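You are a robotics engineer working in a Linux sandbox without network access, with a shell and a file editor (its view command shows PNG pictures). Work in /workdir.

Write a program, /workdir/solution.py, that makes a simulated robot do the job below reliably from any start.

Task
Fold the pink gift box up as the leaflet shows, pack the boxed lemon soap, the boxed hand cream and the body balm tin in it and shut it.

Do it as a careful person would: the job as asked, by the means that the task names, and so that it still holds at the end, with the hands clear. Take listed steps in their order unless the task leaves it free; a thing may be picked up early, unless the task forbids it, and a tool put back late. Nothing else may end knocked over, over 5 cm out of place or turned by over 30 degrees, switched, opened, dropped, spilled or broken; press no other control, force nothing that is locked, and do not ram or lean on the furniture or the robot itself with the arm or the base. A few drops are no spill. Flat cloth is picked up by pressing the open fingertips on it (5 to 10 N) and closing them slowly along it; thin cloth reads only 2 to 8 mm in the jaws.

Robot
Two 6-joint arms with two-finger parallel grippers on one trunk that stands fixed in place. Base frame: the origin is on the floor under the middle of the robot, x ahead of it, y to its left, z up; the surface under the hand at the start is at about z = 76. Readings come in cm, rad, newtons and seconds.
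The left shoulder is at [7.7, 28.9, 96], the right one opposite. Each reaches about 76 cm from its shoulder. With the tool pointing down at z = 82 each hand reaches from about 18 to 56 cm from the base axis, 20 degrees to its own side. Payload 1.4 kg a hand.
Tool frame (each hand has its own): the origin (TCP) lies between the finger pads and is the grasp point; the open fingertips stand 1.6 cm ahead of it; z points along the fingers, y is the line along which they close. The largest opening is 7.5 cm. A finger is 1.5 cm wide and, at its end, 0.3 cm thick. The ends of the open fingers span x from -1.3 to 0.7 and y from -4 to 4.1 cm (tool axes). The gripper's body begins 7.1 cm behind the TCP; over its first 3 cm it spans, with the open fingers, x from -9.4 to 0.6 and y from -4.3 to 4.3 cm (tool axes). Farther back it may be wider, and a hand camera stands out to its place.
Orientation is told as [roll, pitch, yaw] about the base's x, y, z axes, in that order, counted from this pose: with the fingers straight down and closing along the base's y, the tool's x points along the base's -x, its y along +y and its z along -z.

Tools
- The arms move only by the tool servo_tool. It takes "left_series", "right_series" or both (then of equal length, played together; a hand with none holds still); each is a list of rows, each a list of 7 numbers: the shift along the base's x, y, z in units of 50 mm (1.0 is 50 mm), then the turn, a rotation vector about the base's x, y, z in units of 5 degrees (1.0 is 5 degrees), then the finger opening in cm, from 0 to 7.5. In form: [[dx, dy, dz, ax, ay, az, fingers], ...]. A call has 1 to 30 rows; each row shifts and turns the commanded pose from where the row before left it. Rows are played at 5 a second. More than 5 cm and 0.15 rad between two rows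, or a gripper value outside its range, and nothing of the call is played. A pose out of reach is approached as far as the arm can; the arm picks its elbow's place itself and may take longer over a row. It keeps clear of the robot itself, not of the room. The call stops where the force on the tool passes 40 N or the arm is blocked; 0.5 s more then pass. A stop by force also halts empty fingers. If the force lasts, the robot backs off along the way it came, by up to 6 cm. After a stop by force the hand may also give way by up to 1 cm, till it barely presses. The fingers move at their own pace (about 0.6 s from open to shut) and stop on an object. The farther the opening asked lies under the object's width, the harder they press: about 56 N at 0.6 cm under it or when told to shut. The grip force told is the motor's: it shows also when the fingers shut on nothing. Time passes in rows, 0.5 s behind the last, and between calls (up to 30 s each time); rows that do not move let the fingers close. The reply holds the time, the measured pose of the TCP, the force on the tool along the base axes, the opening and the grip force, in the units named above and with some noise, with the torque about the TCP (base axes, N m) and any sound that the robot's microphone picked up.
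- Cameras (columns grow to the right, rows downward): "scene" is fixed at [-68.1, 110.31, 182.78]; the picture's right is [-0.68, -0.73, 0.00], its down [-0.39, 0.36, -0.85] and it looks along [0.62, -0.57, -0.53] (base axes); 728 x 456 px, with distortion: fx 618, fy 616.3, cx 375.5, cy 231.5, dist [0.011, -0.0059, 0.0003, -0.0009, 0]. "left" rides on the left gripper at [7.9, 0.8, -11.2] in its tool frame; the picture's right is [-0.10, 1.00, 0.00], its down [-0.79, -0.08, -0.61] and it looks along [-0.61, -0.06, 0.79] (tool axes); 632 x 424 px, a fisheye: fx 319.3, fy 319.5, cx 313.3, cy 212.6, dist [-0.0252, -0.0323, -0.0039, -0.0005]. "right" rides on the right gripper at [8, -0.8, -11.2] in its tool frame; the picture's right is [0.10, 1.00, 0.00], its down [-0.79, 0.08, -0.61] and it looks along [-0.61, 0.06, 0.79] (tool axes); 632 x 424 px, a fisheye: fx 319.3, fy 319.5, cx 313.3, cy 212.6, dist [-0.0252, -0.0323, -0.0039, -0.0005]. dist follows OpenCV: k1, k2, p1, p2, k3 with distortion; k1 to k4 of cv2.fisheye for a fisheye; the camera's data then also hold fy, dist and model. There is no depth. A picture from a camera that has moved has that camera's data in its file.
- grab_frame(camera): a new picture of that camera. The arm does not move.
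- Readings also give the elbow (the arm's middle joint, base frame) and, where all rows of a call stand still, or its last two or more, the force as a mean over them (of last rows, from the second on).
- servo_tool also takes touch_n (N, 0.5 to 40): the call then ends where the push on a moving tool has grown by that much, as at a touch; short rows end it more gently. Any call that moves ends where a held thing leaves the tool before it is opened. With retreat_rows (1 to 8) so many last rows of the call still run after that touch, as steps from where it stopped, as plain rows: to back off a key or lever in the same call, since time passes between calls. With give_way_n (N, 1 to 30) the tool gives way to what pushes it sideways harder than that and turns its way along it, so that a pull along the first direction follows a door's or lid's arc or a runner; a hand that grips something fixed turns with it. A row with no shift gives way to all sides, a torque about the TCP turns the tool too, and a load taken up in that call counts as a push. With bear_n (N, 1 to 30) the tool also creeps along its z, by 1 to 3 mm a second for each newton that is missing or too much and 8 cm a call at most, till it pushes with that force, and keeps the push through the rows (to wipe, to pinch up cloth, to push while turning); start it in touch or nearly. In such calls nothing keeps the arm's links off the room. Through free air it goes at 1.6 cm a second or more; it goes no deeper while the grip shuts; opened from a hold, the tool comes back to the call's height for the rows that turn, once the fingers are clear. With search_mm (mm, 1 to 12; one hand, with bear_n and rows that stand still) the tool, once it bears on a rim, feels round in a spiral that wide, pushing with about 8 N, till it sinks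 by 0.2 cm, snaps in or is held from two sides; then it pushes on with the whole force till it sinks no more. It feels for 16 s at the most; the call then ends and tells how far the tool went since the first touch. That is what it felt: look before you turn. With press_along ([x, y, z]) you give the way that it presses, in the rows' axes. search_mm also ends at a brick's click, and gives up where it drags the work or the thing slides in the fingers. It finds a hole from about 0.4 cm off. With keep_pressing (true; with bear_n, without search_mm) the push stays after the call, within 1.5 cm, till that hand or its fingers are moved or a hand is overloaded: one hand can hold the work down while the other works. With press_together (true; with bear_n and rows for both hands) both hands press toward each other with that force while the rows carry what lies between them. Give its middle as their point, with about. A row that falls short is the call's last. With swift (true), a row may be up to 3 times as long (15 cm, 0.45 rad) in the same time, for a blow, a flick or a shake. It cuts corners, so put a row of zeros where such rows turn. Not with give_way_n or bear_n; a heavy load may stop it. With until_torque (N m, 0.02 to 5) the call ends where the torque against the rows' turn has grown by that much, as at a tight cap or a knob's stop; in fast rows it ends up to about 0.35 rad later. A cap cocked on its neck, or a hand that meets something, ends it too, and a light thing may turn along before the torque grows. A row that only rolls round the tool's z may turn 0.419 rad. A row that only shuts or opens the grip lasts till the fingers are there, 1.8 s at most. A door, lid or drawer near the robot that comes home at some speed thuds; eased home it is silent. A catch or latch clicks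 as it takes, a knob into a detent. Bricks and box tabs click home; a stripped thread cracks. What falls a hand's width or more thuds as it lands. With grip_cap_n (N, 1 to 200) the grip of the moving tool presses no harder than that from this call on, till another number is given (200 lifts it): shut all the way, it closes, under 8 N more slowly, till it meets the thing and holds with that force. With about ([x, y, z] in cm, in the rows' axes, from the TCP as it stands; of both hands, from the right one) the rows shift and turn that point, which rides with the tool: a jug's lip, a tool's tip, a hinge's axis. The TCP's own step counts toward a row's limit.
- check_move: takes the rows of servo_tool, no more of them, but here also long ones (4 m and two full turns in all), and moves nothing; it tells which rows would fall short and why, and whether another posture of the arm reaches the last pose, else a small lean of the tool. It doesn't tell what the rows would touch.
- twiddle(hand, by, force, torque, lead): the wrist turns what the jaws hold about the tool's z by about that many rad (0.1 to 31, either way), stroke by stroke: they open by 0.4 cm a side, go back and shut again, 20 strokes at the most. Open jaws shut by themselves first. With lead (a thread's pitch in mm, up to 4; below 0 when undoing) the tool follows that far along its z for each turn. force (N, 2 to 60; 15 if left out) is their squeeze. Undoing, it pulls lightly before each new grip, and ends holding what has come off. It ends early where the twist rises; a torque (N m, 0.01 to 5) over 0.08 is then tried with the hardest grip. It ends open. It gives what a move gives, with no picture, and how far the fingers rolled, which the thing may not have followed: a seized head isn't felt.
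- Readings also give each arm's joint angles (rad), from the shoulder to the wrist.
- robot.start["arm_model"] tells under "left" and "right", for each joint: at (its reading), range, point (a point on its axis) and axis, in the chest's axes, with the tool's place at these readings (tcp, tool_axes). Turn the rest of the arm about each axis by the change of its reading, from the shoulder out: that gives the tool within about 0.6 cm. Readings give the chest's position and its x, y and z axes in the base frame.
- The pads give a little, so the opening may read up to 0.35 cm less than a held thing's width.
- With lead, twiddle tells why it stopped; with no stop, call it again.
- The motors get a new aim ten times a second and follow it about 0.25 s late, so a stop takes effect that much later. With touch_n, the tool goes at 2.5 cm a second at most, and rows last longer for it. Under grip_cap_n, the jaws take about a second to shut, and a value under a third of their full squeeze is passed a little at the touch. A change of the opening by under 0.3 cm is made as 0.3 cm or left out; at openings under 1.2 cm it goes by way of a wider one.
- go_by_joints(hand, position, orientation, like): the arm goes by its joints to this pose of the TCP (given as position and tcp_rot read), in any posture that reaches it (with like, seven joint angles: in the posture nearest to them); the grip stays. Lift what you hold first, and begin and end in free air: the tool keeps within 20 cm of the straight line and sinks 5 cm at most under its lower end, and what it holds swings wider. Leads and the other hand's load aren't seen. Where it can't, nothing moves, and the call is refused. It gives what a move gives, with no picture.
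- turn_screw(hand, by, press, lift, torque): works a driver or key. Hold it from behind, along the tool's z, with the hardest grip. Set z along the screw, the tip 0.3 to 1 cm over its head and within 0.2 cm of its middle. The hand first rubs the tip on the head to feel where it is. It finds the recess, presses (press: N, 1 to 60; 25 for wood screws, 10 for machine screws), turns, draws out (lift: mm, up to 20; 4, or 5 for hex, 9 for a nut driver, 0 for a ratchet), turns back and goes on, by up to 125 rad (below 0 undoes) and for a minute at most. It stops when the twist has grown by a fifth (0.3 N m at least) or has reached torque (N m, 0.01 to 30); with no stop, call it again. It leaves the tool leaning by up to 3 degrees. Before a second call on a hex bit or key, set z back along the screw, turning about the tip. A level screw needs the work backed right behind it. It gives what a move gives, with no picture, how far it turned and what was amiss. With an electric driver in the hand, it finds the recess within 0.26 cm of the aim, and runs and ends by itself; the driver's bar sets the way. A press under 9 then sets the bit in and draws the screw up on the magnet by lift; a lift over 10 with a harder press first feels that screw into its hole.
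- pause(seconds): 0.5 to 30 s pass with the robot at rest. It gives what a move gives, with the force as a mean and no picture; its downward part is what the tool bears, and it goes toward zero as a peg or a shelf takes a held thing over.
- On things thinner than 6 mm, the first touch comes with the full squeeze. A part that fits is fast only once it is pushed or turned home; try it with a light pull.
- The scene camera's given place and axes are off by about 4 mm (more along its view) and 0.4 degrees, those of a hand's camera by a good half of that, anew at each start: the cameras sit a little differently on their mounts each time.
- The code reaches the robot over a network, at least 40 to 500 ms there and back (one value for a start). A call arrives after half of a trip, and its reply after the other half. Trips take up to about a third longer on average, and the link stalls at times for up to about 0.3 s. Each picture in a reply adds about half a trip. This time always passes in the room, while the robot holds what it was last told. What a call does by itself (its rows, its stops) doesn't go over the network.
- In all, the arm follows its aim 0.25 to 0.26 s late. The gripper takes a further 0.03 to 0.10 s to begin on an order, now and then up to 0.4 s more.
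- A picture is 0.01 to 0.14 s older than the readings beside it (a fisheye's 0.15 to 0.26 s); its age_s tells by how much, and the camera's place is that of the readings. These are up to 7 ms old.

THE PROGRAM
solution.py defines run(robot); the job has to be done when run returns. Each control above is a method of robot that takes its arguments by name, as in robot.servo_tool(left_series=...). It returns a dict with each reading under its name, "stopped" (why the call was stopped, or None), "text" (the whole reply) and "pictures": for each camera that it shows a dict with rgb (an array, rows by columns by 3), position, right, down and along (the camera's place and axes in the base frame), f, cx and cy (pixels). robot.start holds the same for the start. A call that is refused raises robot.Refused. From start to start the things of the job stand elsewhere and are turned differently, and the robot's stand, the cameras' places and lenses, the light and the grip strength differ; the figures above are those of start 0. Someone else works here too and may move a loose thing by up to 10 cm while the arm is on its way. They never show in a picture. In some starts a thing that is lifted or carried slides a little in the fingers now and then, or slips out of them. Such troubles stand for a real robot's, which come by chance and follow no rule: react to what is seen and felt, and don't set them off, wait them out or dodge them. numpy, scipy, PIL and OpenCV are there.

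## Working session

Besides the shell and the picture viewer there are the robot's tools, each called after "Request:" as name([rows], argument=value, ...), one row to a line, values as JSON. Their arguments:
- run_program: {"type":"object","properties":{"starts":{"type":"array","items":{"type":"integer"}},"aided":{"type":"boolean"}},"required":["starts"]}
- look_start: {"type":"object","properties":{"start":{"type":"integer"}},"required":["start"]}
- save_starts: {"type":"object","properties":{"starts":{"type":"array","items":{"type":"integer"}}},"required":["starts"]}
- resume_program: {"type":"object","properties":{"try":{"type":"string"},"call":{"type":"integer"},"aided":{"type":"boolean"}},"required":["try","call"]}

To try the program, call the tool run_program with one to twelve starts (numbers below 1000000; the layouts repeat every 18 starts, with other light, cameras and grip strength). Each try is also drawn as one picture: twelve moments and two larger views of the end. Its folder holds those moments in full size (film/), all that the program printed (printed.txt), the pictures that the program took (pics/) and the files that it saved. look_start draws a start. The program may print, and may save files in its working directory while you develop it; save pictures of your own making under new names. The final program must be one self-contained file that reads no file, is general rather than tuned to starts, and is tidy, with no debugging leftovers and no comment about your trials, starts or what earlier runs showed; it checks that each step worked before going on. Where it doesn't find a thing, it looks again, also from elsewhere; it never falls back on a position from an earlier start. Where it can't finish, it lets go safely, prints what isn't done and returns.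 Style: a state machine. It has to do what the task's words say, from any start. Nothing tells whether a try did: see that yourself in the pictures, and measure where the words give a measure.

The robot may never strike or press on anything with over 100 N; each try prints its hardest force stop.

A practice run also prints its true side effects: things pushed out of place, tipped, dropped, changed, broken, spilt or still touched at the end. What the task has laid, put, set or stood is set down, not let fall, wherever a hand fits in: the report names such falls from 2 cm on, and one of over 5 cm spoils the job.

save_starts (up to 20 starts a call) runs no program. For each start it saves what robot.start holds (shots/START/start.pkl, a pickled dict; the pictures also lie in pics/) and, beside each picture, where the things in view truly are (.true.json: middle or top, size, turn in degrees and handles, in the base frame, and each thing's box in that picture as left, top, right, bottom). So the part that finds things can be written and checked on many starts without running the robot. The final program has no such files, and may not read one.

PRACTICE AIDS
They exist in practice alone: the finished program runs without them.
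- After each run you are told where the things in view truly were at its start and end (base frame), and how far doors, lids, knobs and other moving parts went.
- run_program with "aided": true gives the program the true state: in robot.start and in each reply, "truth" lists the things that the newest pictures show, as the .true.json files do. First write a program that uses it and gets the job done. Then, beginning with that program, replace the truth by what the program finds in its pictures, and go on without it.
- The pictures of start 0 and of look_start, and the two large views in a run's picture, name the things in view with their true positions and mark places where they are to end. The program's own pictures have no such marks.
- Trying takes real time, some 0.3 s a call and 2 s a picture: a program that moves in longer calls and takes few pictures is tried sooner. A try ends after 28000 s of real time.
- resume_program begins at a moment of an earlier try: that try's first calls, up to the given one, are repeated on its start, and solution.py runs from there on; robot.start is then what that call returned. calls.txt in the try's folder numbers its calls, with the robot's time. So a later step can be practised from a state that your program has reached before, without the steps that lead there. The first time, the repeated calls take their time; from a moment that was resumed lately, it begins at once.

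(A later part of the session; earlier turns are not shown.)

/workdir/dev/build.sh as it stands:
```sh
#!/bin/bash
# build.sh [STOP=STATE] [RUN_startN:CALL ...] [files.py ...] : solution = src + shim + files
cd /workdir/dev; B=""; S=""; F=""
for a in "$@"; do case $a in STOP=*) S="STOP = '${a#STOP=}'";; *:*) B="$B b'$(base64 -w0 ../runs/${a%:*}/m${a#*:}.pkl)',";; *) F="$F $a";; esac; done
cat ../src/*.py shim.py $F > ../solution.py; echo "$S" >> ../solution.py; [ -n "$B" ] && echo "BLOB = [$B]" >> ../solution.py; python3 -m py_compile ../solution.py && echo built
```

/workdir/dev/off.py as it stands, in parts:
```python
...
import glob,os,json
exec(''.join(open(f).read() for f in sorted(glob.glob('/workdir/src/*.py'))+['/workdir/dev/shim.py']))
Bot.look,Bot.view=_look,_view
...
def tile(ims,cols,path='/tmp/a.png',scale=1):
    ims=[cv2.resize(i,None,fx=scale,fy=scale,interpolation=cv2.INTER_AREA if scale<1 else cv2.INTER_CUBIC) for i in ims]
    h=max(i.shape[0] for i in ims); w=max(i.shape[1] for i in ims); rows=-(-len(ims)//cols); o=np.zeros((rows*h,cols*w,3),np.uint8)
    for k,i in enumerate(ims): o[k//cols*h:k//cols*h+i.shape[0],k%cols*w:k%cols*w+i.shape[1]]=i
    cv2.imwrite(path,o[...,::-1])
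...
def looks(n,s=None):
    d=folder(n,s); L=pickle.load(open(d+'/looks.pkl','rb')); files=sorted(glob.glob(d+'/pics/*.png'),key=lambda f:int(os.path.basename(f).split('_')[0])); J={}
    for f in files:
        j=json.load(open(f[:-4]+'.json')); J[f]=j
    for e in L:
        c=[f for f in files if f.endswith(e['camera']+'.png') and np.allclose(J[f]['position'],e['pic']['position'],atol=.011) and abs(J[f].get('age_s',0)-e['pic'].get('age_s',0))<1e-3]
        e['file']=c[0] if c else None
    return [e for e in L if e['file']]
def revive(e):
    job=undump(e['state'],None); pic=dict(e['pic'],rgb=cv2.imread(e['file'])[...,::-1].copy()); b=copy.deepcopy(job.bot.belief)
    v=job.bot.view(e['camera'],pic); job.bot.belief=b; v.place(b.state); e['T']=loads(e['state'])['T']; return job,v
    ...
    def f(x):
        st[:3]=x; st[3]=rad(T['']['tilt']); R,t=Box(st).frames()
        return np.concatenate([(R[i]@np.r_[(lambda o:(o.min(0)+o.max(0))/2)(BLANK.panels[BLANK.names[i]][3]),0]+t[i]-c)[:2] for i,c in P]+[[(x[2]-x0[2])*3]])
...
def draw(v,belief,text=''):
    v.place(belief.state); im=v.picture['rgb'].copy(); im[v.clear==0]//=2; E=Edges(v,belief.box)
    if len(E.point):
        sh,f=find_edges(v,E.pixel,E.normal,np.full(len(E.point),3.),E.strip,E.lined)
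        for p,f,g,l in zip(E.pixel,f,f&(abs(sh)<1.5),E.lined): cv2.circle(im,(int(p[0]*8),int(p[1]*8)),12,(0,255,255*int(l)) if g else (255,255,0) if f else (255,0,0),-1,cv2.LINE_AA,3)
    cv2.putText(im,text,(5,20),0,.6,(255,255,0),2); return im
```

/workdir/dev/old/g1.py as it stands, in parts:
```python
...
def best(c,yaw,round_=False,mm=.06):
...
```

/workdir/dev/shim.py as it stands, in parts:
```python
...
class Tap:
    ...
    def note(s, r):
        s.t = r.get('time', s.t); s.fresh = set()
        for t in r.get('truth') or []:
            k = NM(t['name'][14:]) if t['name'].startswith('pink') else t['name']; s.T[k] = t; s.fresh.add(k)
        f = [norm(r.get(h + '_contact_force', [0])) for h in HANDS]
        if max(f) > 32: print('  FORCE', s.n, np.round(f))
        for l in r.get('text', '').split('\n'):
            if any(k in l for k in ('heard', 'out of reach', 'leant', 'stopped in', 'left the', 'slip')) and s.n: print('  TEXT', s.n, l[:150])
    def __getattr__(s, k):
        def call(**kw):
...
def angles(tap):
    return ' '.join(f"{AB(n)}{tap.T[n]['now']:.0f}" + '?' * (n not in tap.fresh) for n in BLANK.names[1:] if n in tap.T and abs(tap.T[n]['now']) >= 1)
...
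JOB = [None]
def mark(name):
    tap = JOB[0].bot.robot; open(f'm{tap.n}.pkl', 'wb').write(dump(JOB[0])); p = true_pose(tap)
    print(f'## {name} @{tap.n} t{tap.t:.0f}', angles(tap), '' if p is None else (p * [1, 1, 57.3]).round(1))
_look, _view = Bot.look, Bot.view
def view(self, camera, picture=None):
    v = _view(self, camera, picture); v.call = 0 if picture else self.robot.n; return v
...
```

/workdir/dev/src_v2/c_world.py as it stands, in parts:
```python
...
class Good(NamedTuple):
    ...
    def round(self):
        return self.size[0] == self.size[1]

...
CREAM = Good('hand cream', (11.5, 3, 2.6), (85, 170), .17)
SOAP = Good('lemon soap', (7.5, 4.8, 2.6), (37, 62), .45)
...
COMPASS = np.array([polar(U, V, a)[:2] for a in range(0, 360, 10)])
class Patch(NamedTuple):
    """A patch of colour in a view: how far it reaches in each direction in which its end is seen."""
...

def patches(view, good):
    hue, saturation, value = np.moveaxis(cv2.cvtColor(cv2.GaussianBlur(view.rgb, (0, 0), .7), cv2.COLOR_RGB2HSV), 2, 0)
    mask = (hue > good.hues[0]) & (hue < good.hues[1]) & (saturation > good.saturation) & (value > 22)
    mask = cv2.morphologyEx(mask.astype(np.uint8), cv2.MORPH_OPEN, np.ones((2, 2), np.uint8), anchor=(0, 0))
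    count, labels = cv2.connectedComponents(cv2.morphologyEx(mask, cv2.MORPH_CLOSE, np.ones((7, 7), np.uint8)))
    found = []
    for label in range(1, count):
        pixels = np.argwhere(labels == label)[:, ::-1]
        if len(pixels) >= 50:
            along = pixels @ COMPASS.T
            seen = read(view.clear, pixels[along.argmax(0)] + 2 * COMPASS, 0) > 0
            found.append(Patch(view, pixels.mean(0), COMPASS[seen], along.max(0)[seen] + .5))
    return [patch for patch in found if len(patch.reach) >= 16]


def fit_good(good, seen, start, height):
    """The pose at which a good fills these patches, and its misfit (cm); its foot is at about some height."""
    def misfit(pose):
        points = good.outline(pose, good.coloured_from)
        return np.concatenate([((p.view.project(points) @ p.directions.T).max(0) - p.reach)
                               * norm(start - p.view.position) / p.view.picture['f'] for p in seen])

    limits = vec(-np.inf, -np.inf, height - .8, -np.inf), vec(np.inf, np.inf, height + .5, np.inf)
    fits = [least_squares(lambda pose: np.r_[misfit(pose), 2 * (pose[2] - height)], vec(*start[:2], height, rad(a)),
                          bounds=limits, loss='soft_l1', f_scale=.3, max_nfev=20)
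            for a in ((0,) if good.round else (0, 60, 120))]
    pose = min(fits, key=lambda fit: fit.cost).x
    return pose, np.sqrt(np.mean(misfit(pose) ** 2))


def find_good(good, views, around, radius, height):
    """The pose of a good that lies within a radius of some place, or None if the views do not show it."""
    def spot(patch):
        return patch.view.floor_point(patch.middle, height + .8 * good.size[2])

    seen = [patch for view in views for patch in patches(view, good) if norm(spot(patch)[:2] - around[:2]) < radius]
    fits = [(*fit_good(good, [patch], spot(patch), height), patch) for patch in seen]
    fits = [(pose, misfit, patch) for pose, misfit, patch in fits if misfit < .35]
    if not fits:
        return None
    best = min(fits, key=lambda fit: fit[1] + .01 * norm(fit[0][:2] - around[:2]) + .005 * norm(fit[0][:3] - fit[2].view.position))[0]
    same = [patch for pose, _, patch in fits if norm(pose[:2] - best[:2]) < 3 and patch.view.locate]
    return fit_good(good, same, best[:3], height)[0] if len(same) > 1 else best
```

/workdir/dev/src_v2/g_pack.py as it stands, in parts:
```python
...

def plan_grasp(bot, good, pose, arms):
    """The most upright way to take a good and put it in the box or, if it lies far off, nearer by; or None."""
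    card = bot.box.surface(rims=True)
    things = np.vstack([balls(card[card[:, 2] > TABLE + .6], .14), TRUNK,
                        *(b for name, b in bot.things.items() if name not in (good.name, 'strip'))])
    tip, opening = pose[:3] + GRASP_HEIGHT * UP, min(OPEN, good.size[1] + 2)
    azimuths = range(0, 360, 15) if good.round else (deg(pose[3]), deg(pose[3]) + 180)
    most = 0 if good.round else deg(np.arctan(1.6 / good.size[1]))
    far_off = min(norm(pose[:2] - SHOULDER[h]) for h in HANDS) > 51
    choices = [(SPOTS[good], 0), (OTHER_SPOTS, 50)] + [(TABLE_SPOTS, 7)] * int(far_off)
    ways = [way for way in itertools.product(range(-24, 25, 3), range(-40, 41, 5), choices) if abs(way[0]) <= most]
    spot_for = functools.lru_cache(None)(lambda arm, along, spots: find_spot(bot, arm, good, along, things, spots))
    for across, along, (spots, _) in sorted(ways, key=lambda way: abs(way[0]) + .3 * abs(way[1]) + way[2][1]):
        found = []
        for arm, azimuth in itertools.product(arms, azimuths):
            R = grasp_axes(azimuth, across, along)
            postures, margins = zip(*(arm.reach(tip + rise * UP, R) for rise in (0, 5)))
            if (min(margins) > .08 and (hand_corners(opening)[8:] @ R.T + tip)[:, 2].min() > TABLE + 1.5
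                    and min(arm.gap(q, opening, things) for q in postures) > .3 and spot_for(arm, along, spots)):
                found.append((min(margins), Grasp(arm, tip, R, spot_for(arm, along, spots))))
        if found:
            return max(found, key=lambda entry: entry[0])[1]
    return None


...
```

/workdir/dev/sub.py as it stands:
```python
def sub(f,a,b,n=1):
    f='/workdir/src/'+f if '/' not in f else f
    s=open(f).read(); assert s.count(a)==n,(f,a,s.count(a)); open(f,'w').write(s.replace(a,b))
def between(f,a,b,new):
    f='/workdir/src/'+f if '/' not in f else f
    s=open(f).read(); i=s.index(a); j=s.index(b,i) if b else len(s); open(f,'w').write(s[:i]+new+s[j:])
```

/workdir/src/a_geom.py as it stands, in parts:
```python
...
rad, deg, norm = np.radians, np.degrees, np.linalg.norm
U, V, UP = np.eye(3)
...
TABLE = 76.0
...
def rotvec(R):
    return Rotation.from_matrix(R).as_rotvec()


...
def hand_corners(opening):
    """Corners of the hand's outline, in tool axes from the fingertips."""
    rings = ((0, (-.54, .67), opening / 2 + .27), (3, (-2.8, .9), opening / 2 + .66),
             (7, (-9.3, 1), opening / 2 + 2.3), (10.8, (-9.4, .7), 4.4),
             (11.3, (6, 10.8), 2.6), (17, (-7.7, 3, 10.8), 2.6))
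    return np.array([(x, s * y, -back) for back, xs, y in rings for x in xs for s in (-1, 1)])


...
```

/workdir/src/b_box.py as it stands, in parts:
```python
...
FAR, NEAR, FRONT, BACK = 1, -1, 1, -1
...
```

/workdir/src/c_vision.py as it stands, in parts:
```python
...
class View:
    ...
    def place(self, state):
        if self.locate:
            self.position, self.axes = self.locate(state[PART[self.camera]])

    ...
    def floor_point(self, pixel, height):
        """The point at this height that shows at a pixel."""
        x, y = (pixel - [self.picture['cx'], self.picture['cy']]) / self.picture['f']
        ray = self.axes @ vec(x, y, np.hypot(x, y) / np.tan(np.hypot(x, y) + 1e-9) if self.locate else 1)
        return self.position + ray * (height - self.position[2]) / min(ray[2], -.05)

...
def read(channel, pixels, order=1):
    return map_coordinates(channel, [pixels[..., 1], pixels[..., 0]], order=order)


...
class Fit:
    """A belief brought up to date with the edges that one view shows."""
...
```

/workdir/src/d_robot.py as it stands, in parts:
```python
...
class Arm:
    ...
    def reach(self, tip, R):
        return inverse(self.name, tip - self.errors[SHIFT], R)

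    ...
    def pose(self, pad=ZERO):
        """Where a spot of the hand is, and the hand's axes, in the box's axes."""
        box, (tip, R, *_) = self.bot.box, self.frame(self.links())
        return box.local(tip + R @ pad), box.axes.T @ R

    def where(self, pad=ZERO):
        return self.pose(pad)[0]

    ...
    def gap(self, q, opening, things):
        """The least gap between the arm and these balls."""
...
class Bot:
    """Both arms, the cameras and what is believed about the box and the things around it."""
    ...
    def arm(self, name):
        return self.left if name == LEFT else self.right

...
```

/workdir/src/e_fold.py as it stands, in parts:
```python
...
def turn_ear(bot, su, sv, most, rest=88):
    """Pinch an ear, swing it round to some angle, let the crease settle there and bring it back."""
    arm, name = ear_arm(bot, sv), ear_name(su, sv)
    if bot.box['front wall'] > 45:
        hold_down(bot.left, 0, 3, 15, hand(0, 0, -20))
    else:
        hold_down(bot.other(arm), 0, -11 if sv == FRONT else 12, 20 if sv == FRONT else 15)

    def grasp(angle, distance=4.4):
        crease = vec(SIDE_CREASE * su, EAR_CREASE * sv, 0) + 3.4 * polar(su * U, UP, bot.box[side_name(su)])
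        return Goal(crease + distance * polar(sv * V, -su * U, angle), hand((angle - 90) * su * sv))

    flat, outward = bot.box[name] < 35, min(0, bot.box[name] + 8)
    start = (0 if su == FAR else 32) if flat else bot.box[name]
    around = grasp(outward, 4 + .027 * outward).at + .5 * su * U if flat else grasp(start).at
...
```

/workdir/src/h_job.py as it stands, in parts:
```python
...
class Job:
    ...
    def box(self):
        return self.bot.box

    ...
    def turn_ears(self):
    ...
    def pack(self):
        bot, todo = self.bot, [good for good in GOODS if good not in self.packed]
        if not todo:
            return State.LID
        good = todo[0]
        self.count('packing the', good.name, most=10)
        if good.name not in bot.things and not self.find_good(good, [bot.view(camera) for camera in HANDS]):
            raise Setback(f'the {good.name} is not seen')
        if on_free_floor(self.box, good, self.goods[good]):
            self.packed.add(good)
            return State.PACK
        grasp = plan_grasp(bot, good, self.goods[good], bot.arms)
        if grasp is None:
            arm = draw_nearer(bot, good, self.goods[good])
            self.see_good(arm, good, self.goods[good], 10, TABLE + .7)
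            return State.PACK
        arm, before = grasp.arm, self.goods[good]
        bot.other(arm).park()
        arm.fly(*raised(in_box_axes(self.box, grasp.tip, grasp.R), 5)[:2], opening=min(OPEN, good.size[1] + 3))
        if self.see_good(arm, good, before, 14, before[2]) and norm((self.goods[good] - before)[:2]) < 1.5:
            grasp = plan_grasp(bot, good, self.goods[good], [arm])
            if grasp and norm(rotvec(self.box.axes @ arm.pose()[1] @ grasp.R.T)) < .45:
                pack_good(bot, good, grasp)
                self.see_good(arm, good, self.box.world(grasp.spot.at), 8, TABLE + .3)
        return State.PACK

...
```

```bash
cd /workdir; sed -n '/^## PACK/,+12p' runs/080_start37/log.txt | cut -c1-150; sed -n '/turn_ear.*@164/,+6p' runs/080_start40/log.txt | cut -c1-250;  sed -n '164,174p' runs/080_start40/calls.txt | tr '\n' ';'; export OMP_NUM_THREADS=1; cat > /tmp/t2.py <<'E'
exec(open('/workdir/dev/off.py').read())
ims=[]
for s,calls in ((37,(439,442,446,449)),(40,(166,167,168,169,170,171))):
    for e in looks(80,s):
        if e['call'] in calls:
            job,v=revive(e); f=Fit(v,job.bot.belief); ims.append(draw(v,f.belief,str(e['call'])))
tile(ims,3,scale=.8)
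E
python3 /tmp/t2.py
```

```text
## PACK @436 t972 fw90 wt86 iw94 bw40 f55 Fs89 Ffe90 Fbe87 Fw90? Ns90 Nfe90? Nbe87 Nw89? [33.1 -2.  -3. ]
  look@439 r 143/186 s4 e[-0.4  0.   0.7] 
  good hand cream [ 49.8  -6.1  76.8 -87.9] [50.0, -6.2, 78.3] -88.0 0
  look@442 r 110/132 s2 e[-0.4 -0.   0.6] 
  good hand cream None [50.0, -6.2, 78.3] -88.0 0
  good hand cream [49.2 -6.  76.8 91.9] [50.0, -6.2, 78.3] -88.0 0
  look@446 r 104/126 s1 e[-0.4 -0.   0.6] 
  good hand cream [50.  -6.1 76.4 94.8] [50.0, -6.2, 78.3] -88.0 0
  look@449 r 147/176 s1 e[-0.4  0.   0.6] 
  good hand cream [49.7 -6.  76.6 91.9] [50.0, -6.2, 78.3] -88.0 0
  look@452 r 111/134 s1 e[-0.4  0.   0.6] 
  good hand cream None [50.0, -6.2, 78.3] -88.0 0
  good hand cream [49.1 -6.  76.8 91.1] [50.0, -6.2, 78.3] -88.0 0
> turn_ear -1 1 151 @164 t313
  look@167 r 140/167 s5 e[0.2 0.2 0.1] Nfe0/-6 Nbe0/-6
  look@171 l 84/116 s9 e[0.  0.1 0.2] Nfe0/-6 Nbe0/-6
  TEXT 173 stopped in row 4 (right hand): the force on the tool passed its limit at 40 N (the readings are from after the stop); the commanded pose is now the me
Setback: stopped in row 4 (right hand): the force on the tool passed its limit at 40 N (the readings are from after the stop); the commanded pose is now the measured one.
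## RECOVER @173 t335 bw1 Fs86 Ffe-13? Fbe-13 Ns86 Nfe30 Nbe-6 Nw1 [34.3 -8.8  0. ]
  look@183 r 186/199 s0 e[-0.2  0.1  0.3] Nfe0/15 Nbe0/-6
164 313.0 s grab_frame;165 318.9 s servo_tool;166 322.8 s servo_tool;167 323.0 s grab_frame;168 324.8 s servo_tool;169 327.3 s servo_tool;170 330.7 s servo_tool;171 330.9 s grab_frame;172 333.2 s servo_tool;173 334.6 s servo_tool;174 335.9 s servo_tool;
```

View /tmp/a.png

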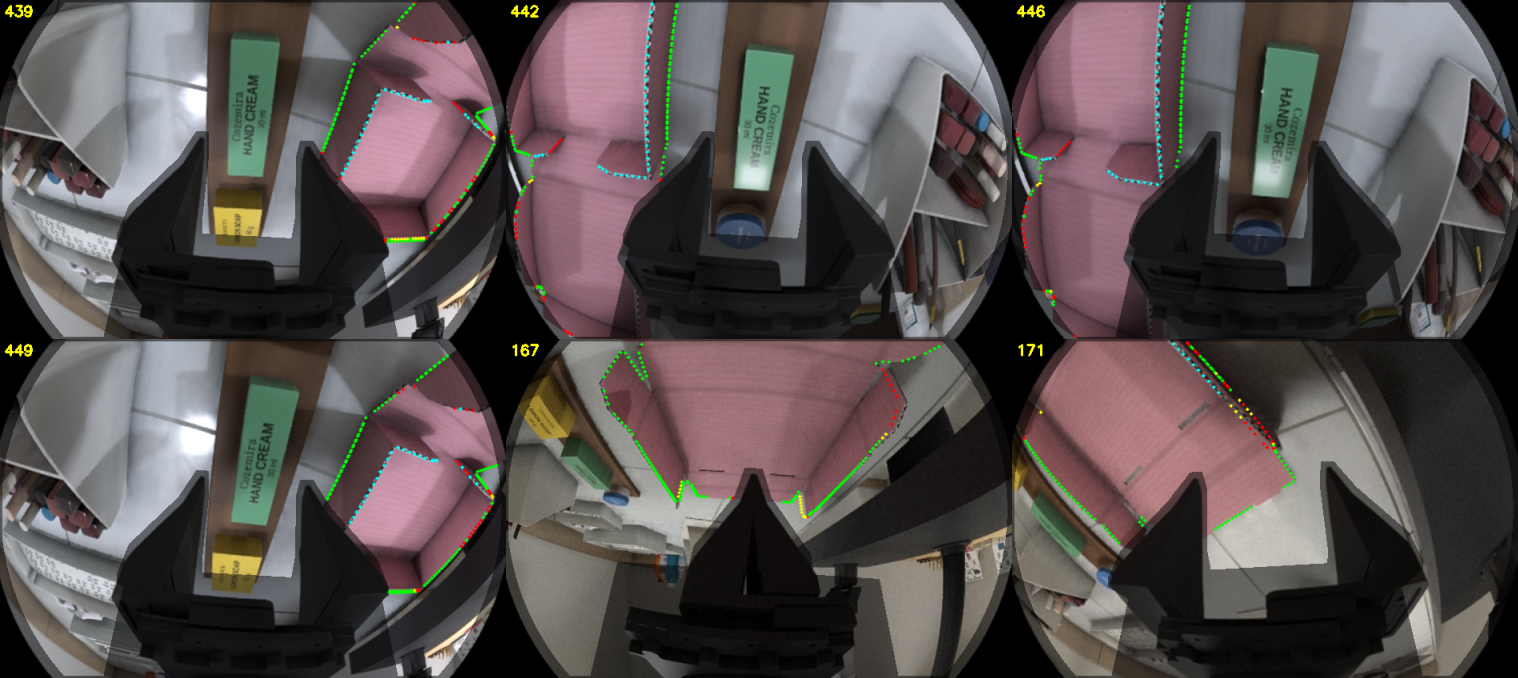

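```bash
cd /workdir/dev; export OMP_NUM_THREADS=1; cat > e42.py <<'E'
_take = Bot.take
def take(self, reply):
    print('   ', self.robot.n, [np.round(reply[h + '_contact_force']).tolist() for h in HANDS], [a.where().round(1).tolist() for a in self.arms], reply['text'][:400].replace('\n', '|') if reply['stopped'] else '')
    return _take(self, reply)
Bot.take = take
def main(job):
    try: job.turn_ears()
    except Setback as e: print(e)
E
./build.sh 080_start40:164 e42.py; cat > /tmp/t2.py <<'E'
exec(open('/workdir/dev/off.py').read())
for e in looks(80,37):
    if e['call']==442:
        job,v=revive(e); hsv=cv2.cvtColor(cv2.GaussianBlur(v.rgb,(0,0),.7),cv2.COLOR_RGB2HSV)
        for y in range(190,246,4): print(y,v.rgb[y,305].round(),hsv[y,305].round(2), hsv[y,320].round(2))
E
python3 /tmp/t2.py
```

```text
built
190 [136. 172. 146.] [136.29   0.2  170.34] [135.47   0.21 172.69]
194 [147. 180. 155.] [134.05   0.18 177.72] [136.34   0.2  175.71]
198 [155. 181. 160.] [131.57   0.14 177.17] [134.44   0.18 181.63]
202 [163. 182. 165.] [128.23   0.1  181.16] [133.33   0.16 189.94]
206 [184. 196. 184.] [120.31   0.06 196.82] [130.39   0.13 202.88]
210 [217. 231. 218.] [122.01   0.06 229.27] [128.76   0.09 222.13]
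214 [225. 236. 224.] [117.24   0.05 236.47] [123.4    0.07 230.18]
218 [229. 238. 227.] [112.14   0.05 237.66] [118.7    0.06 231.92]
222 [227. 237. 225.] [113.37   0.05 237.69] [120.08   0.06 231.69]
226 [225. 236. 223.] [112.94   0.05 235.7 ] [120.14   0.06 228.16]
230 [212. 228. 213.] [120.81   0.07 227.55] [120.52   0.07 219.76]
234 [193. 215. 195.] [125.91   0.1  212.68] [123.91   0.1  204.2 ]
238 [50. 43. 33.] [43.02  0.29 54.43] [81.1   0.14 99.69]
242 [47. 34. 26.] [23.3   0.43 46.99] [22.17  0.37 54.93]
```

Request:
resume_program(try="080_start40", call=164, aided=true)

```text
start 40: the program ran to its end; ended at 354 s after 17 calls; force stops 1, the hardest at 40 N; side effects: gb box back is still touched; picture: runs/081_start40/film.png
truly, at the start (base frame, cm): pink gift box middle [29.9, -6.0, 76.1], turned -161.0 degrees; boxed lemon soap middle [55.3, -19.2, 78.3], turned 87.0 degrees; pink gift box inside top [30.0, -6.2, 76.3], turned -161.0 degrees; boxed hand cream middle [56.5, -5.3, 78.3], turned 87.0 degrees; body balm tin middle [57.6, 7.2, 78.2], turned 85.0 degrees; pink gift box back wall middle [33.6, -16.6, 76.1], turned to -0.0 degrees (shut 90.0, open 0.0); pink gift box inner wall middle [24.5, 10.1, 76.1], turned to -0.0 degrees (shut 90.0, open 0.0); pink gift box left front ear middle [37.4, 8.4, 76.1], turned to -0.0 degrees (shut 90.0, open 0.0); pink gift box wall top middle [25.4, 7.4, 76.1], turned to -0.0 degrees (shut 90.0, open 0.0); pink gift box lid middle [37.0, -26.8, 76.1], turned to 0.0 degrees (shut 90.0, open 0.0); pink gift box front wall middle [26.3, 4.6, 76.1], turned to -0.0 degrees (shut 90.0, open 0.0); pink gift box left back ear middle [44.6, -12.8, 76.1], turned to 0.0 degrees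 (shut 90.0, open 0.0); pink gift box right back ear middle [22.5, -20.3, 76.1], turned to 0.0 degrees (shut 90.0, open 0.0); pink gift box left lid wing middle [47.2, -23.6, 76.1], turned to 0.0 degrees (shut 90.0, open 0.0); pink gift box right lid wing middle [27.0, -30.5, 76.1], turned to 0.0 degrees (shut 90.0, open 0.0); pink gift box left side middle [41.0, -2.2, 76.1], turned to 0.0 degrees (shut 90.0, open 0.0)
truly, at the end (base frame, cm): pink gift box middle [34.2, -8.6, 76.1], turned -179.0 degrees; boxed lemon soap middle [55.3, -19.2, 78.3], turned 87.0 degrees; pink gift box inside top [34.2, -8.8, 76.3], turned -179.0 degrees; boxed hand cream middle [56.5, -5.3, 78.3], turned 87.0 degrees; body balm tin middle [57.6, 7.2, 78.2], turned 85.0 degrees; pink gift box back wall middle [34.3, -19.9, 76.1], turned to 0.0 degrees (shut 90.0, open 0.0); pink gift box right back ear middle [24.5, -19.9, 78.6], turned to -5.9 degrees (shut 90.0, open 0.0); pink gift box right front ear middle [27.6, -0.2, 79.0], turned to 86.9 degrees (shut 90.0, open 0.0); pink gift box left back ear middle [44.2, -19.6, 78.6], turned to -12.8 degrees (shut 90.0, open 0.0); pink gift box lid middle [34.4, -30.6, 76.2], turned to 0.1 degrees (shut 90.0, open 0.0); pink gift box front wall middle [34.1, 2.6, 76.2], turned to 0.1 degrees (shut 90.0, open 0.0); pink gift box right side middle [24.7, -8.7, 78.7], turned to 83.9 degrees (shut 90.0, open 0.0); pink gift box wall top middle [34.0, 5.5, 76.2], turned to -0.0 degrees (shut 90.0, open 0.0); pink gift box right lid wing middle [23.7, -31.0, 76.2], turned to 1.3 degrees (shut 90.0, open 0.0); pink gift box left side middle [43.5, -8.6, 78.7], turned to 85.9 degrees (shut 90.0, open 0.0); pink gift box left lid wing middle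 [45.0, -30.8, 76.2], turned to 0.1 degrees (shut 90.0, open 0.0)
truly, parts that move: pink gift box back wall turns from 90 (shut) to 0 (open) degrees: -0 at the start, -0.6 to 14.6 on the way, 0 at the end; pink gift box inner wall turns from 90 (shut) to 0 (open) degrees: -0 at the start, -0 to -0 on the way, -0 at the end; pink gift box left front ear turns from 90 (shut) to 0 (open) degrees: -0 at the start, -28.8 to -0 on the way, -12.8 at the end; pink gift box wall top turns from 90 (shut) to 0 (open) degrees: -0 at the start, -0 to -0 on the way, -0 at the end; pink gift box lid turns from 90 (shut) to 0 (open) degrees: 0 at the start, -0.4 to 0.2 on the way, 0.1 at the end; pink gift box front wall turns from 90 (shut) to 0 (open) degrees: -0 at the start, -0 to 2.9 on the way, 0.1 at the end; pink gift box left back ear turns from 90 (shut) to 0 (open) degrees: 0 at the start, -28.7 to 0.3 on the way, -12.8 at the end; pink gift box right back ear turns from 90 (shut) to 0 (open) degrees: 0 at the start, -18.3 to 1.1 on the way, -5.9 at the end
```

```bash
cd /workdir; cut -c1-420 runs/081_start40/log.txt
```

```text
> turn_ear -1 1 151 @164 t313
    165 [[1.0, -0.0, 0.0], [0.0, -1.0, -1.0]] [[-8.7, 1.1, 7.4], [-3.2, -29.5, 20.1]] 
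    166 [[0.0, -1.0, 0.0], [0.0, -1.0, -0.0]] [[-10.2, 29.3, 20.0], [-3.6, -29.3, 21.1]] 
  look@167 r 140/165 s6 e[0.2 0.2 0.1] Nfe0/-6 Nbe0/-6
    168 [[1.0, -0.0, 0.0], [-0.0, -1.0, 1.0]] [[-10.1, 29.5, 20.0], [-0.2, -11.0, 10.5]] 
    169 [[1.0, -1.0, 0.0], [-2.0, -0.0, 26.0]] [[-10.1, 29.5, 20.0], [-0.1, -10.8, 2.7]] 
    170 [[-0.0, 0.0, 0.0], [-2.0, -1.0, 25.0]] [[-10.9, 30.4, 20.9], [-0.5, -11.0, 0.5]] 
  look@171 l 79/116 s8 e[0.  0.1 0.2] Nfe0/-6 Nbe0/-6
    172 [[1.0, 0.0, 1.0], [0.0, -0.0, 25.0]] [[-9.6, 12.9, 10.3], [-0.5, -11.0, 0.5]] 
    173 [[-2.0, 1.0, 0.0], [-1.0, -0.0, 26.0]] [[-10.1, 12.5, 3.4], [-0.5, -11.0, 0.5]] 
    174 [[-2.0, 1.0, 1.0], [0.0, -0.0, 25.0]] [[-7.0, 12.0, 3.8], [-0.5, -11.0, 0.5]] 
    175 [[1.0, -1.0, -2.0], [-1.0, -1.0, 26.0]] [[-7.3, 12.6, 3.7], [-0.5, -11.0, 0.5]] 
    176 [[-0.0, -2.0, -2.0], [-1.0, -1.0, 25.0]] [[-7.0, 4.6, 3.3], [-0.5, -10.9, 0.5]] 
    177 [[2.0, -0.0, -0.0], [-1.0, -1.0, 26.0]] [[-6.5, 4.5, 3.3], [-0.5, -10.9, 0.5]] 
    178 [[0.0, 0.0, -2.0], [-1.0, -1.0, 26.0]] [[-4.8, 8.5, 3.3], [-0.5, -10.9, 0.5]] 
    179 [[0.0, 0.0, -1.0], [-1.0, -1.0, 26.0]] [[-4.9, 8.6, 2.7], [-0.5, -10.9, 0.5]] 
    180 [[-1.0, -1.0, -0.0], [-1.0, -2.0, 26.0]] [[-5.3, 8.8, 8.5], [-0.5, -10.9, 0.5]] 
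  ? Nfe 7/9 sd1.4 90/87
  look@181 l 133/199 s2 e[-0.   0.  -0.5] Nbe0/-6
  ? Nfe 7/9 sd1.4 90/87
  = Fs86 Ffe-13? Fbe-13 Ns84 Nfe87 Nbe-6 Nw1 [34.2 -8.6  1. ]
END EARS calls 181 sim 354 real 42 Fs86 Ffe-13? Fbe-13 Ns84 Nfe87 Nbe-6 Nw1
```

```bash
cd /workdir; for s in 46 40 43 45; do echo == $s; sed -n '/^## PACK/,/^## LID/p' runs/080_start$s/log.txt | grep -v "look@\|^  = " | sed 's/\[ */[/g; s/  */ /g' | cut -c1-110; done
```

```text
== 46
## PACK @426 t807 fw90 wt83 iw96 bw39 f58 Fs89 Ffe90 Fbe87? Fw90? Ns90 Nfe90 Nbe86 Nw89? [32.7 -2. -3. ]
 good hand cream [63.2 2.3 76.8 -86.3] [62.9, 1.8, 78.3] -86.0 0
> pack_good hand cream @429 t816
 good hand cream [49.8 18.4 76. 54.8] [49.9, 17.8, 77.3] 55.0 0
 good hand cream [49.9 18.3 75.8 55.2] [49.9, 17.8, 77.3] 55.0 0
> pack_good hand cream @449 t856
 good hand cream [37.5 -2.3 76.2 86.2] [37.5, -2.5, 77.6] -94.0 0
 good body balm tin [63.2 -10.5 76.8 1.5] [63.3, -10.7, 78.2] -88.0 0
> pack_good body balm tin @469 t892
 good body balm tin [30.1 2.2 76.3 -2.5] [30.0, 1.8, 77.5] -17.0 0
 good lemon soap [62.7 16.3 76.7 93.3] [62.5, 15.8, 78.3] -86.0 0
> pack_good lemon soap @488 t927
 good lemon soap [30.4 -5.7 76.1 -3.3] [29.9, -5.8, 77.6] 176.0 0
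## LID @505 t949 fw90 wt83 iw96 bw39 f58 Fs89 Ffe90? Fbe87 Fw90? Ns90 Nfe90 Nbe86 Nw89 [32.7 -2. -3. ]
== 40
## PACK @419 t856 fw90 wt83 iw96 bw39 f58 Fs89 Ffe90 Fbe85? Fw90? Ns90 Nfe90 Nbe87 Nw89? [33.1 -2.2 -3. ]
 good hand cream [56.7 -5.1 76.8 87. ] [56.5, -5.3, 78.3] 87.0 0
 good hand cream [56.6 -5.3 76.8 86.9] [56.5, -5.3, 78.3] 87.0 0
> pack_good hand cream @425 t878
 good hand cream [47.6 -26.7 75.8 87.2] [47.7, -26.7, 77.3] 88.0 0
 good hand cream [47.7 -26.9 75.5 88.3] [47.7, -26.7, 77.3] 88.0 0
> pack_good hand cream @443 t909
 good hand cream [38.2 -2.1 76.2 87. ] [38.1, -2.2, 77.6] 87.0 0
 good body balm tin [57.3 7.2 76.7 0.7] [57.6, 7.2, 78.2] 85.0 0
> pack_good body balm tin @461 t943
 good body balm tin [30.2 1.1 76.2 -2.2] [30.4, 1.3, 77.5] 22.0 0
 good lemon soap [55.2 -19. 76.6 86.7] [55.3, -19.2, 78.3] 87.0 0
> pack_good lemon soap @479 t976
Setback: the lemon soap is not in the fingers.
## RECOVER @484 t984 fw90? wt83 iw96? bw39 f58? Fs89 Ffe90? Fbe85 Fw90 Ns90? Nfe90 Nbe87? Nw89? [33.1 -2.2 -3.
## PACK @497 t1012 fw90 wt83 iw96 bw39 f58? Fs89 Ffe90 Fbe85 Fw90? Ns90 Nfe90 Nbe87 Nw89? [33.1 -2.2 -3. ]
 good lemon soap [54.7 -19. 76.5 84.8] [54.9, -19.2, 78.3] 86.0 0
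> pack_good lemon soap @499 t1016
 good lemon soap [30.5 -6. 76.1 -0.5] [30.8, -6.0, 77.6] 178.0 0
## LID @517 t1041 fw90 wt83 iw96 bw39 f58? Fs89 Ffe90? Fbe85 Fw90? Ns90 Nfe90 Nbe87 Nw89 [33.1 -2.2 -3. ]
== 43
## PACK @404 t772 fw89 wt86 iw93 bw38 f57 Fs89 Ffe90 Fbe86 Fw90? Ns90 Nfe90? Nbe87 Nw88? [32.9 -2. -3. ]
 good hand cream [56.7 7.1 76.5 91.6] [56.7, 6.9, 78.3] -89.0 0
> pack_good hand cream @407 t781
 TEXT 416 stopped in row 12 (left hand): the held thing left the tool; the commanded pose is now the measured 
Setback: stopped in row 12 (left hand): the held thing left the tool; the commanded pose is now the measured o
## RECOVER @416 t796 fw89 wt86 iw93 bw38 f57 Fs89 Ffe90 Fbe86 Fw90 Ns90 Nfe90? Nbe87? Nw88? [32.9 -2. -3. ]
## PACK @423 t816 fw89 wt86 iw93 bw38 f57? Fs89 Ffe90 Fbe86 Fw90? Ns90 Nfe90 Nbe87 Nw88 [32.9 -2. -3. ]
 good hand cream [48.3 -2.6 76. 82.6] [48.0, -2.5, 77.5] -99.0 90
 good hand cream [48.1 -2.4 75.9 81.1] [48.0, -2.5, 77.5] -99.0 90
> pack_good hand cream @427 t820
 good hand cream [37.8 -1.5 76. 86.9] [37.6, -2.1, 77.8] -92.0 90
 good body balm tin [56.7 -6. 77.1 -1.3] [56.5, -5.6, 78.2] -91.0 0
> pack_good body balm tin @444 t845
 good body balm tin [30.4 2.2 76.3 -7.8] [30.1, 2.0, 77.5] -35.0 0
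 good lemon soap [57. 21.2 76.5 91.2] [56.9, 20.9, 78.3] -89.0 0
> pack_good lemon soap @462 t877
 good lemon soap [30.5 -5.6 76.2 -2.8] [30.0, -5.7, 77.6] 177.0 0
## LID @479 t900 fw89 wt86 iw93 bw38 f57 Fs89 Ffe90? Fbe86 Fw90? Ns90 Nfe90 Nbe87 Nw88? [32.9 -2. -3. ]
== 45
## PACK @459 t958 fw90 wt86 iw94 bw40 f56 Fs89 Ffe90 Fbe88 Fw90? Ns90 Nfe90? Nbe87 Nw88? [33. -1.6 -3. ]
 good hand cream [51.9 6.1 76.7 82.8] [52.0, 6.3, 78.3] 83.0 0
> pack_good hand cream @462 t967
 good hand cream [37.6 -2. 76.2 86.2] [38.0, -1.7, 77.6] -93.0 0
 good body balm tin [53.9 18.4 76.9 2. ] [54.0, 18.7, 78.2] 81.0 0
 good body balm tin [53.7 18.9 76.9 1.8] [54.0, 18.7, 78.2] 81.0 0
 good body balm tin [53.8 18.6 76.8 1.1] [54.0, 18.7, 78.2] 81.0 0
> pack_good body balm tin @487 t1031
 good body balm tin [29.9 1.5 76.3 -0.8] [30.3, 1.9, 77.5] -102.0 0
 good lemon soap None [49.7, -7.5, 78.3] 83.0 0
 good lemon soap [48.8 -7.1 76.8 88.6] [49.7, -7.5, 78.3] 83.0 0
 good lemon soap None [49.7, -7.5, 78.3] 83.0 0
 good lemon soap [48.5 -6.7 76.8 89.7] [49.7, -7.5, 78.3] 83.0 0
 good lemon soap [49.6 -7.8 76.8 82.9] [49.7, -7.5, 78.3] 83.0 0
 good lemon soap None [49.7, -7.5, 78.3] 83.0 0
 good lemon soap [48.7 -6.9 76.8 89. ] [49.7, -7.5, 78.3] 83.0 0
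 good lemon soap [49.6 -7.8 76.8 83.2] [49.7, -7.5, 78.3] 83.0 0
> pack_good lemon soap @521 t1079
 good lemon soap [30. -5.6 75.9 -2.4] [29.8, -5.3, 77.6] -3.0 0
## LID @536 t1100 fw90 wt86 iw94 bw39 f56? Fs89 Ffe90? Fbe88 Fw90? Ns90 Nfe90 Nbe87 Nw88 [33. -1.6 -3. ]
```

```bash
cd /workdir/dev; export OMP_NUM_THREADS=1; python3 - <<'E'
from sub import *
between('c_world.py','def patches(view, good):','def fit_good','''def patches(view, good):
    """The patches of a good's colour, each without and with the paler pixels that a glare may have made."""
    hue, saturation, value = np.moveaxis(cv2.cvtColor(cv2.GaussianBlur(view.rgb, (0, 0), .7), cv2.COLOR_RGB2HSV), 2, 0)
    hued = (hue > good.hues[0]) & (hue < good.hues[1]) & (value > 22)
    plain, pale = hued & (saturation > good.saturation), hued & (value > 120) & (saturation > good.saturation / 5)
    found = []
    for mask in (plain, plain | pale):
        mask = cv2.morphologyEx(mask.astype(np.uint8), cv2.MORPH_OPEN, np.ones((2, 2), np.uint8), anchor=(0, 0))
        labels = cv2.connectedComponents(cv2.morphologyEx(mask, cv2.MORPH_CLOSE, np.ones((7, 7), np.uint8)))[1]
        for label in np.flatnonzero(np.bincount(labels[plain & (labels > 0)]) >= 45):
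            pixels = np.argwhere(labels == label)[:, ::-1]
            along = pixels @ COMPASS.T
            seen = read(view.clear, pixels[along.argmax(0)] + 2 * COMPASS, 0) > 0
            found.append(Patch(view, pixels.mean(0), COMPASS[seen], along.max(0)[seen] + .5))
    return [patch for patch in found if len(patch.reach) >= 16]


''')
sub('c_world.py',"""    same = [patch for pose, _, patch in fits if norm(pose[:2] - best[:2]) < 3 and patch.view.locate]
    return fit_good(good, same, best[:3], height)[0] if len(same) > 1 else best""","""    same = {patch.view: patch for pose, _, patch in sorted(fits, key=lambda fit: -fit[1])
            if norm(pose[:2] - best[:2]) < 3 and patch.view.locate}
    return fit_good(good, same.values(), best[:3], height)[0] if len(same) > 1 else best""")
sub('g_pack.py','''def plan_grasp(bot, good, pose, arms):
    """The most upright way to take a good and put it in the box or, if it lies far off, nearer by; or None."""
''','''def plan_grasp(bot, good, pose, like=None):
    """The most upright way (like an earlier one) to take a good and put it in the box or, from far off, nearer by; or None."""
    arms, least_margin, least_gap = ([like.arm], .05, 0) if like else (bot.arms, .08, .3)
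''')
sub('g_pack.py','''            postures, margins = zip(*(arm.reach(tip + rise * UP, R) for rise in (0, 5)))
            if (min(margins) > .08 and (hand_corners(opening)[8:] @ R.T + tip)[:, 2].min() > TABLE + 1.5
                    and min(arm.gap(q, opening, things) for q in postures) > .3 and spot_for(arm, along, spots)):
''','''            postures, margins = zip(*(arm.reach(tip + rise * UP, R) for rise in (0, 5)))
            if (min(margins) > least_margin and (not like or norm(rotvec(R @ like.R.T)) < .45)
                    and (hand_corners(opening)[8:] @ R.T + tip)[:, 2].min() > TABLE + 1.5
                    and min(arm.gap(q, opening, things) for q in postures) > least_gap and spot_for(arm, along, spots)):
''')
sub('h_job.py',"plan_grasp(bot, good, self.goods[good], bot.arms)","plan_grasp(bot, good, self.goods[good])")
sub('h_job.py',"""            grasp = plan_grasp(bot, good, self.goods[good], [arm])
            if grasp and norm(rotvec(self.box.axes @ arm.pose()[1] @ grasp.R.T)) < .45:
""","""            grasp = plan_grasp(bot, good, self.goods[good], grasp)
            if grasp:
""")
sub('e_fold.py',"-11 if sv == FRONT else 12, 20 if sv == FRONT else 15)","-11 if sv == FRONT else 12, 16)")
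sub('/workdir/dev/shim.py',"""        for l in r.get('text', '').split('\\n'):
            if any(k in l for k in ('heard', 'out of reach', 'leant', 'stopped in',""","""        if r.get('stopped'): print('  TEXT', s.n, r['stopped'][:75], [r[h + '_grip_width'] for h in HANDS], np.round(f))
        for l in r.get('text', '').split('\\n'):
            if l.startswith('stopped'): continue
            if any(k in l for k in ('heard', 'out of reach', 'leant', 'stopped in',""")
sub('/workdir/dev/shim.py',"""angles(tap), '' if p is None else (p * [1, 1, 57.3]).round(1))
_look""","""angles(tap), '' if p is None else (p * [1, 1, 57.3]).round(1), [a.width for a in JOB[0].bot.arms] * (name == 'RECOVER'))
_look""")
E
cat > /tmp/t2.py <<'E'
exec(open('/workdir/dev/off.py').read())
ims=[]
for s,good,calls in ((37,CREAM,(442,446)),(45,SOAP,range(503,522))):
    for e in looks(80,s):
        if e['call'] in calls:
            job,v=revive(e); f=Fit(v,job.bot.belief); v.place(f.belief.state); t=[x for k,x in e['T'].items() if good.name in k][0]
            P=[p for p in patches(v,good) if norm(v.floor_point(p.middle,79)[:2]-t['centre'][:2])<10]
            print(e['call'],t['centre'],t['yaw'],[((r[0]*[1,1,1,57.3]).round(1),round(r[1],2)) for r in (fit_good(good,[p],v.floor_point(p.middle,79),76.8) for p in P)]); ims.append(v.picture['rgb'])
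tile(ims[2:],3,scale=.6)
E
python3 /tmp/t2.py
```

```text
442 [50.0, -6.2, 78.3] -88.0 [(array([49.7, -6. , 76. , 91.4]), np.float64(0.38)), (array([ 49.6,  -6.2,  76.8, -88.4]), np.float64(0.04))]
446 [50.0, -6.2, 78.3] -88.0 [(array([50. , -6.1, 76.4, 94.8]), np.float64(0.28)), (array([49.7, -6.2, 76.8, 91.8]), np.float64(0.04))]
504 [49.7, -7.5, 78.3] 83.0 [(array([49.5, -8. , 76.7, 81.7]), np.float64(0.08)), (array([49.4, -8. , 76.9, 81.3]), np.float64(0.06))]
507 [49.7, -7.5, 78.3] 83.0 [(array([49.3, -7.9, 76.5, 87.2]), np.float64(0.51)), (array([49.6, -7.8, 76.8, 83.1]), np.float64(0.03))]
511 [49.7, -7.5, 78.3] 83.0 [(array([49.4, -7.8, 76.5, 86.9]), np.float64(0.39)), (array([49.5, -7.8, 76.8, 83.8]), np.float64(0.06))]
515 [49.7, -7.5, 78.3] 83.0 [(array([49.6, -7.8, 76.8, 82.9]), np.float64(0.03)), (array([49.6, -7.8, 76.8, 82.9]), np.float64(0.03))]
517 [49.7, -7.5, 78.3] 83.0 [(array([49.4, -7.9, 76.5, 86.9]), np.float64(0.46)), (array([49.6, -7.9, 76.7, 84.1]), np.float64(0.08))]
521 [49.7, -7.5, 78.3] 83.0 [(array([49.6, -7.8, 76.8, 83.2]), np.float64(0.04)), (array([49.6, -7.8, 76.8, 83.2]), np.float64(0.04))]
```

View /tmp/a.png

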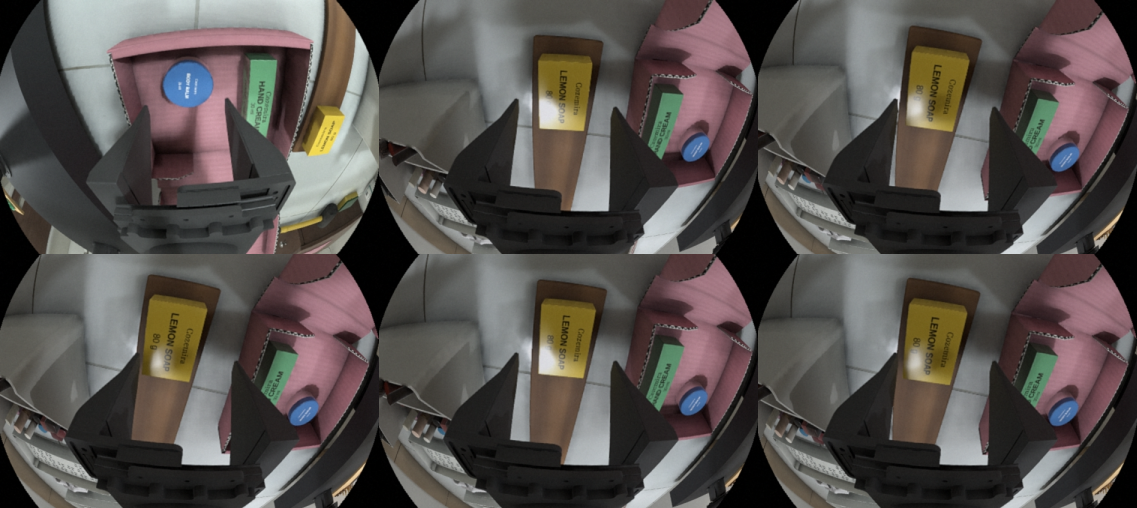

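```bash
cd /workdir/dev; export OMP_NUM_THREADS=1; cat build.sh; ./build.sh; wc -l ../solution.py ../src/*.py; cat mockall.sh; time ./mockall.sh 1 5 12
```

```text
#!/bin/bash
# build.sh [STOP=STATE] [RUN_startN:CALL ...] [files.py ...] : solution = src + shim + files
cd /workdir/dev; B=""; S=""; F=""
for a in "$@"; do case $a in STOP=*) S="STOP = '${a#STOP=}'";; *:*) B="$B b'$(base64 -w0 ../runs/${a%:*}/m${a#*:}.pkl)',";; *) F="$F $a";; esac; done
cat ../src/*.py shim.py $F > ../solution.py; echo "$S" >> ../solution.py; [ -n "$B" ] && echo "BLOB = [$B]" >> ../solution.py; python3 -m py_compile ../solution.py && echo built
built
  2498 ../solution.py
   200 ../src/a_geom.py
   202 ../src/b_box.py
   268 ../src/c_vision.py
   112 ../src/c_world.py
   461 ../src/d_robot.py
   391 ../src/e_fold.py
   189 ../src/f_lid.py
   138 ../src/g_pack.py
   412 ../src/h_job.py
  4871 total
#!/bin/bash
cd /workdir/dev; echo ${@:-$(seq 0 17)} | tr ' ' '\n' | xargs -P 2 -n 1 python3 mock2.py
5 ok END DONE calls 459 sim 845 real 16
12 ok END DONE calls 473 sim 881 real 28
1 ok END DONE calls 492 sim 889 real 62
real	1m2.813s
user	1m46.478s
sys	0m0.525s
```

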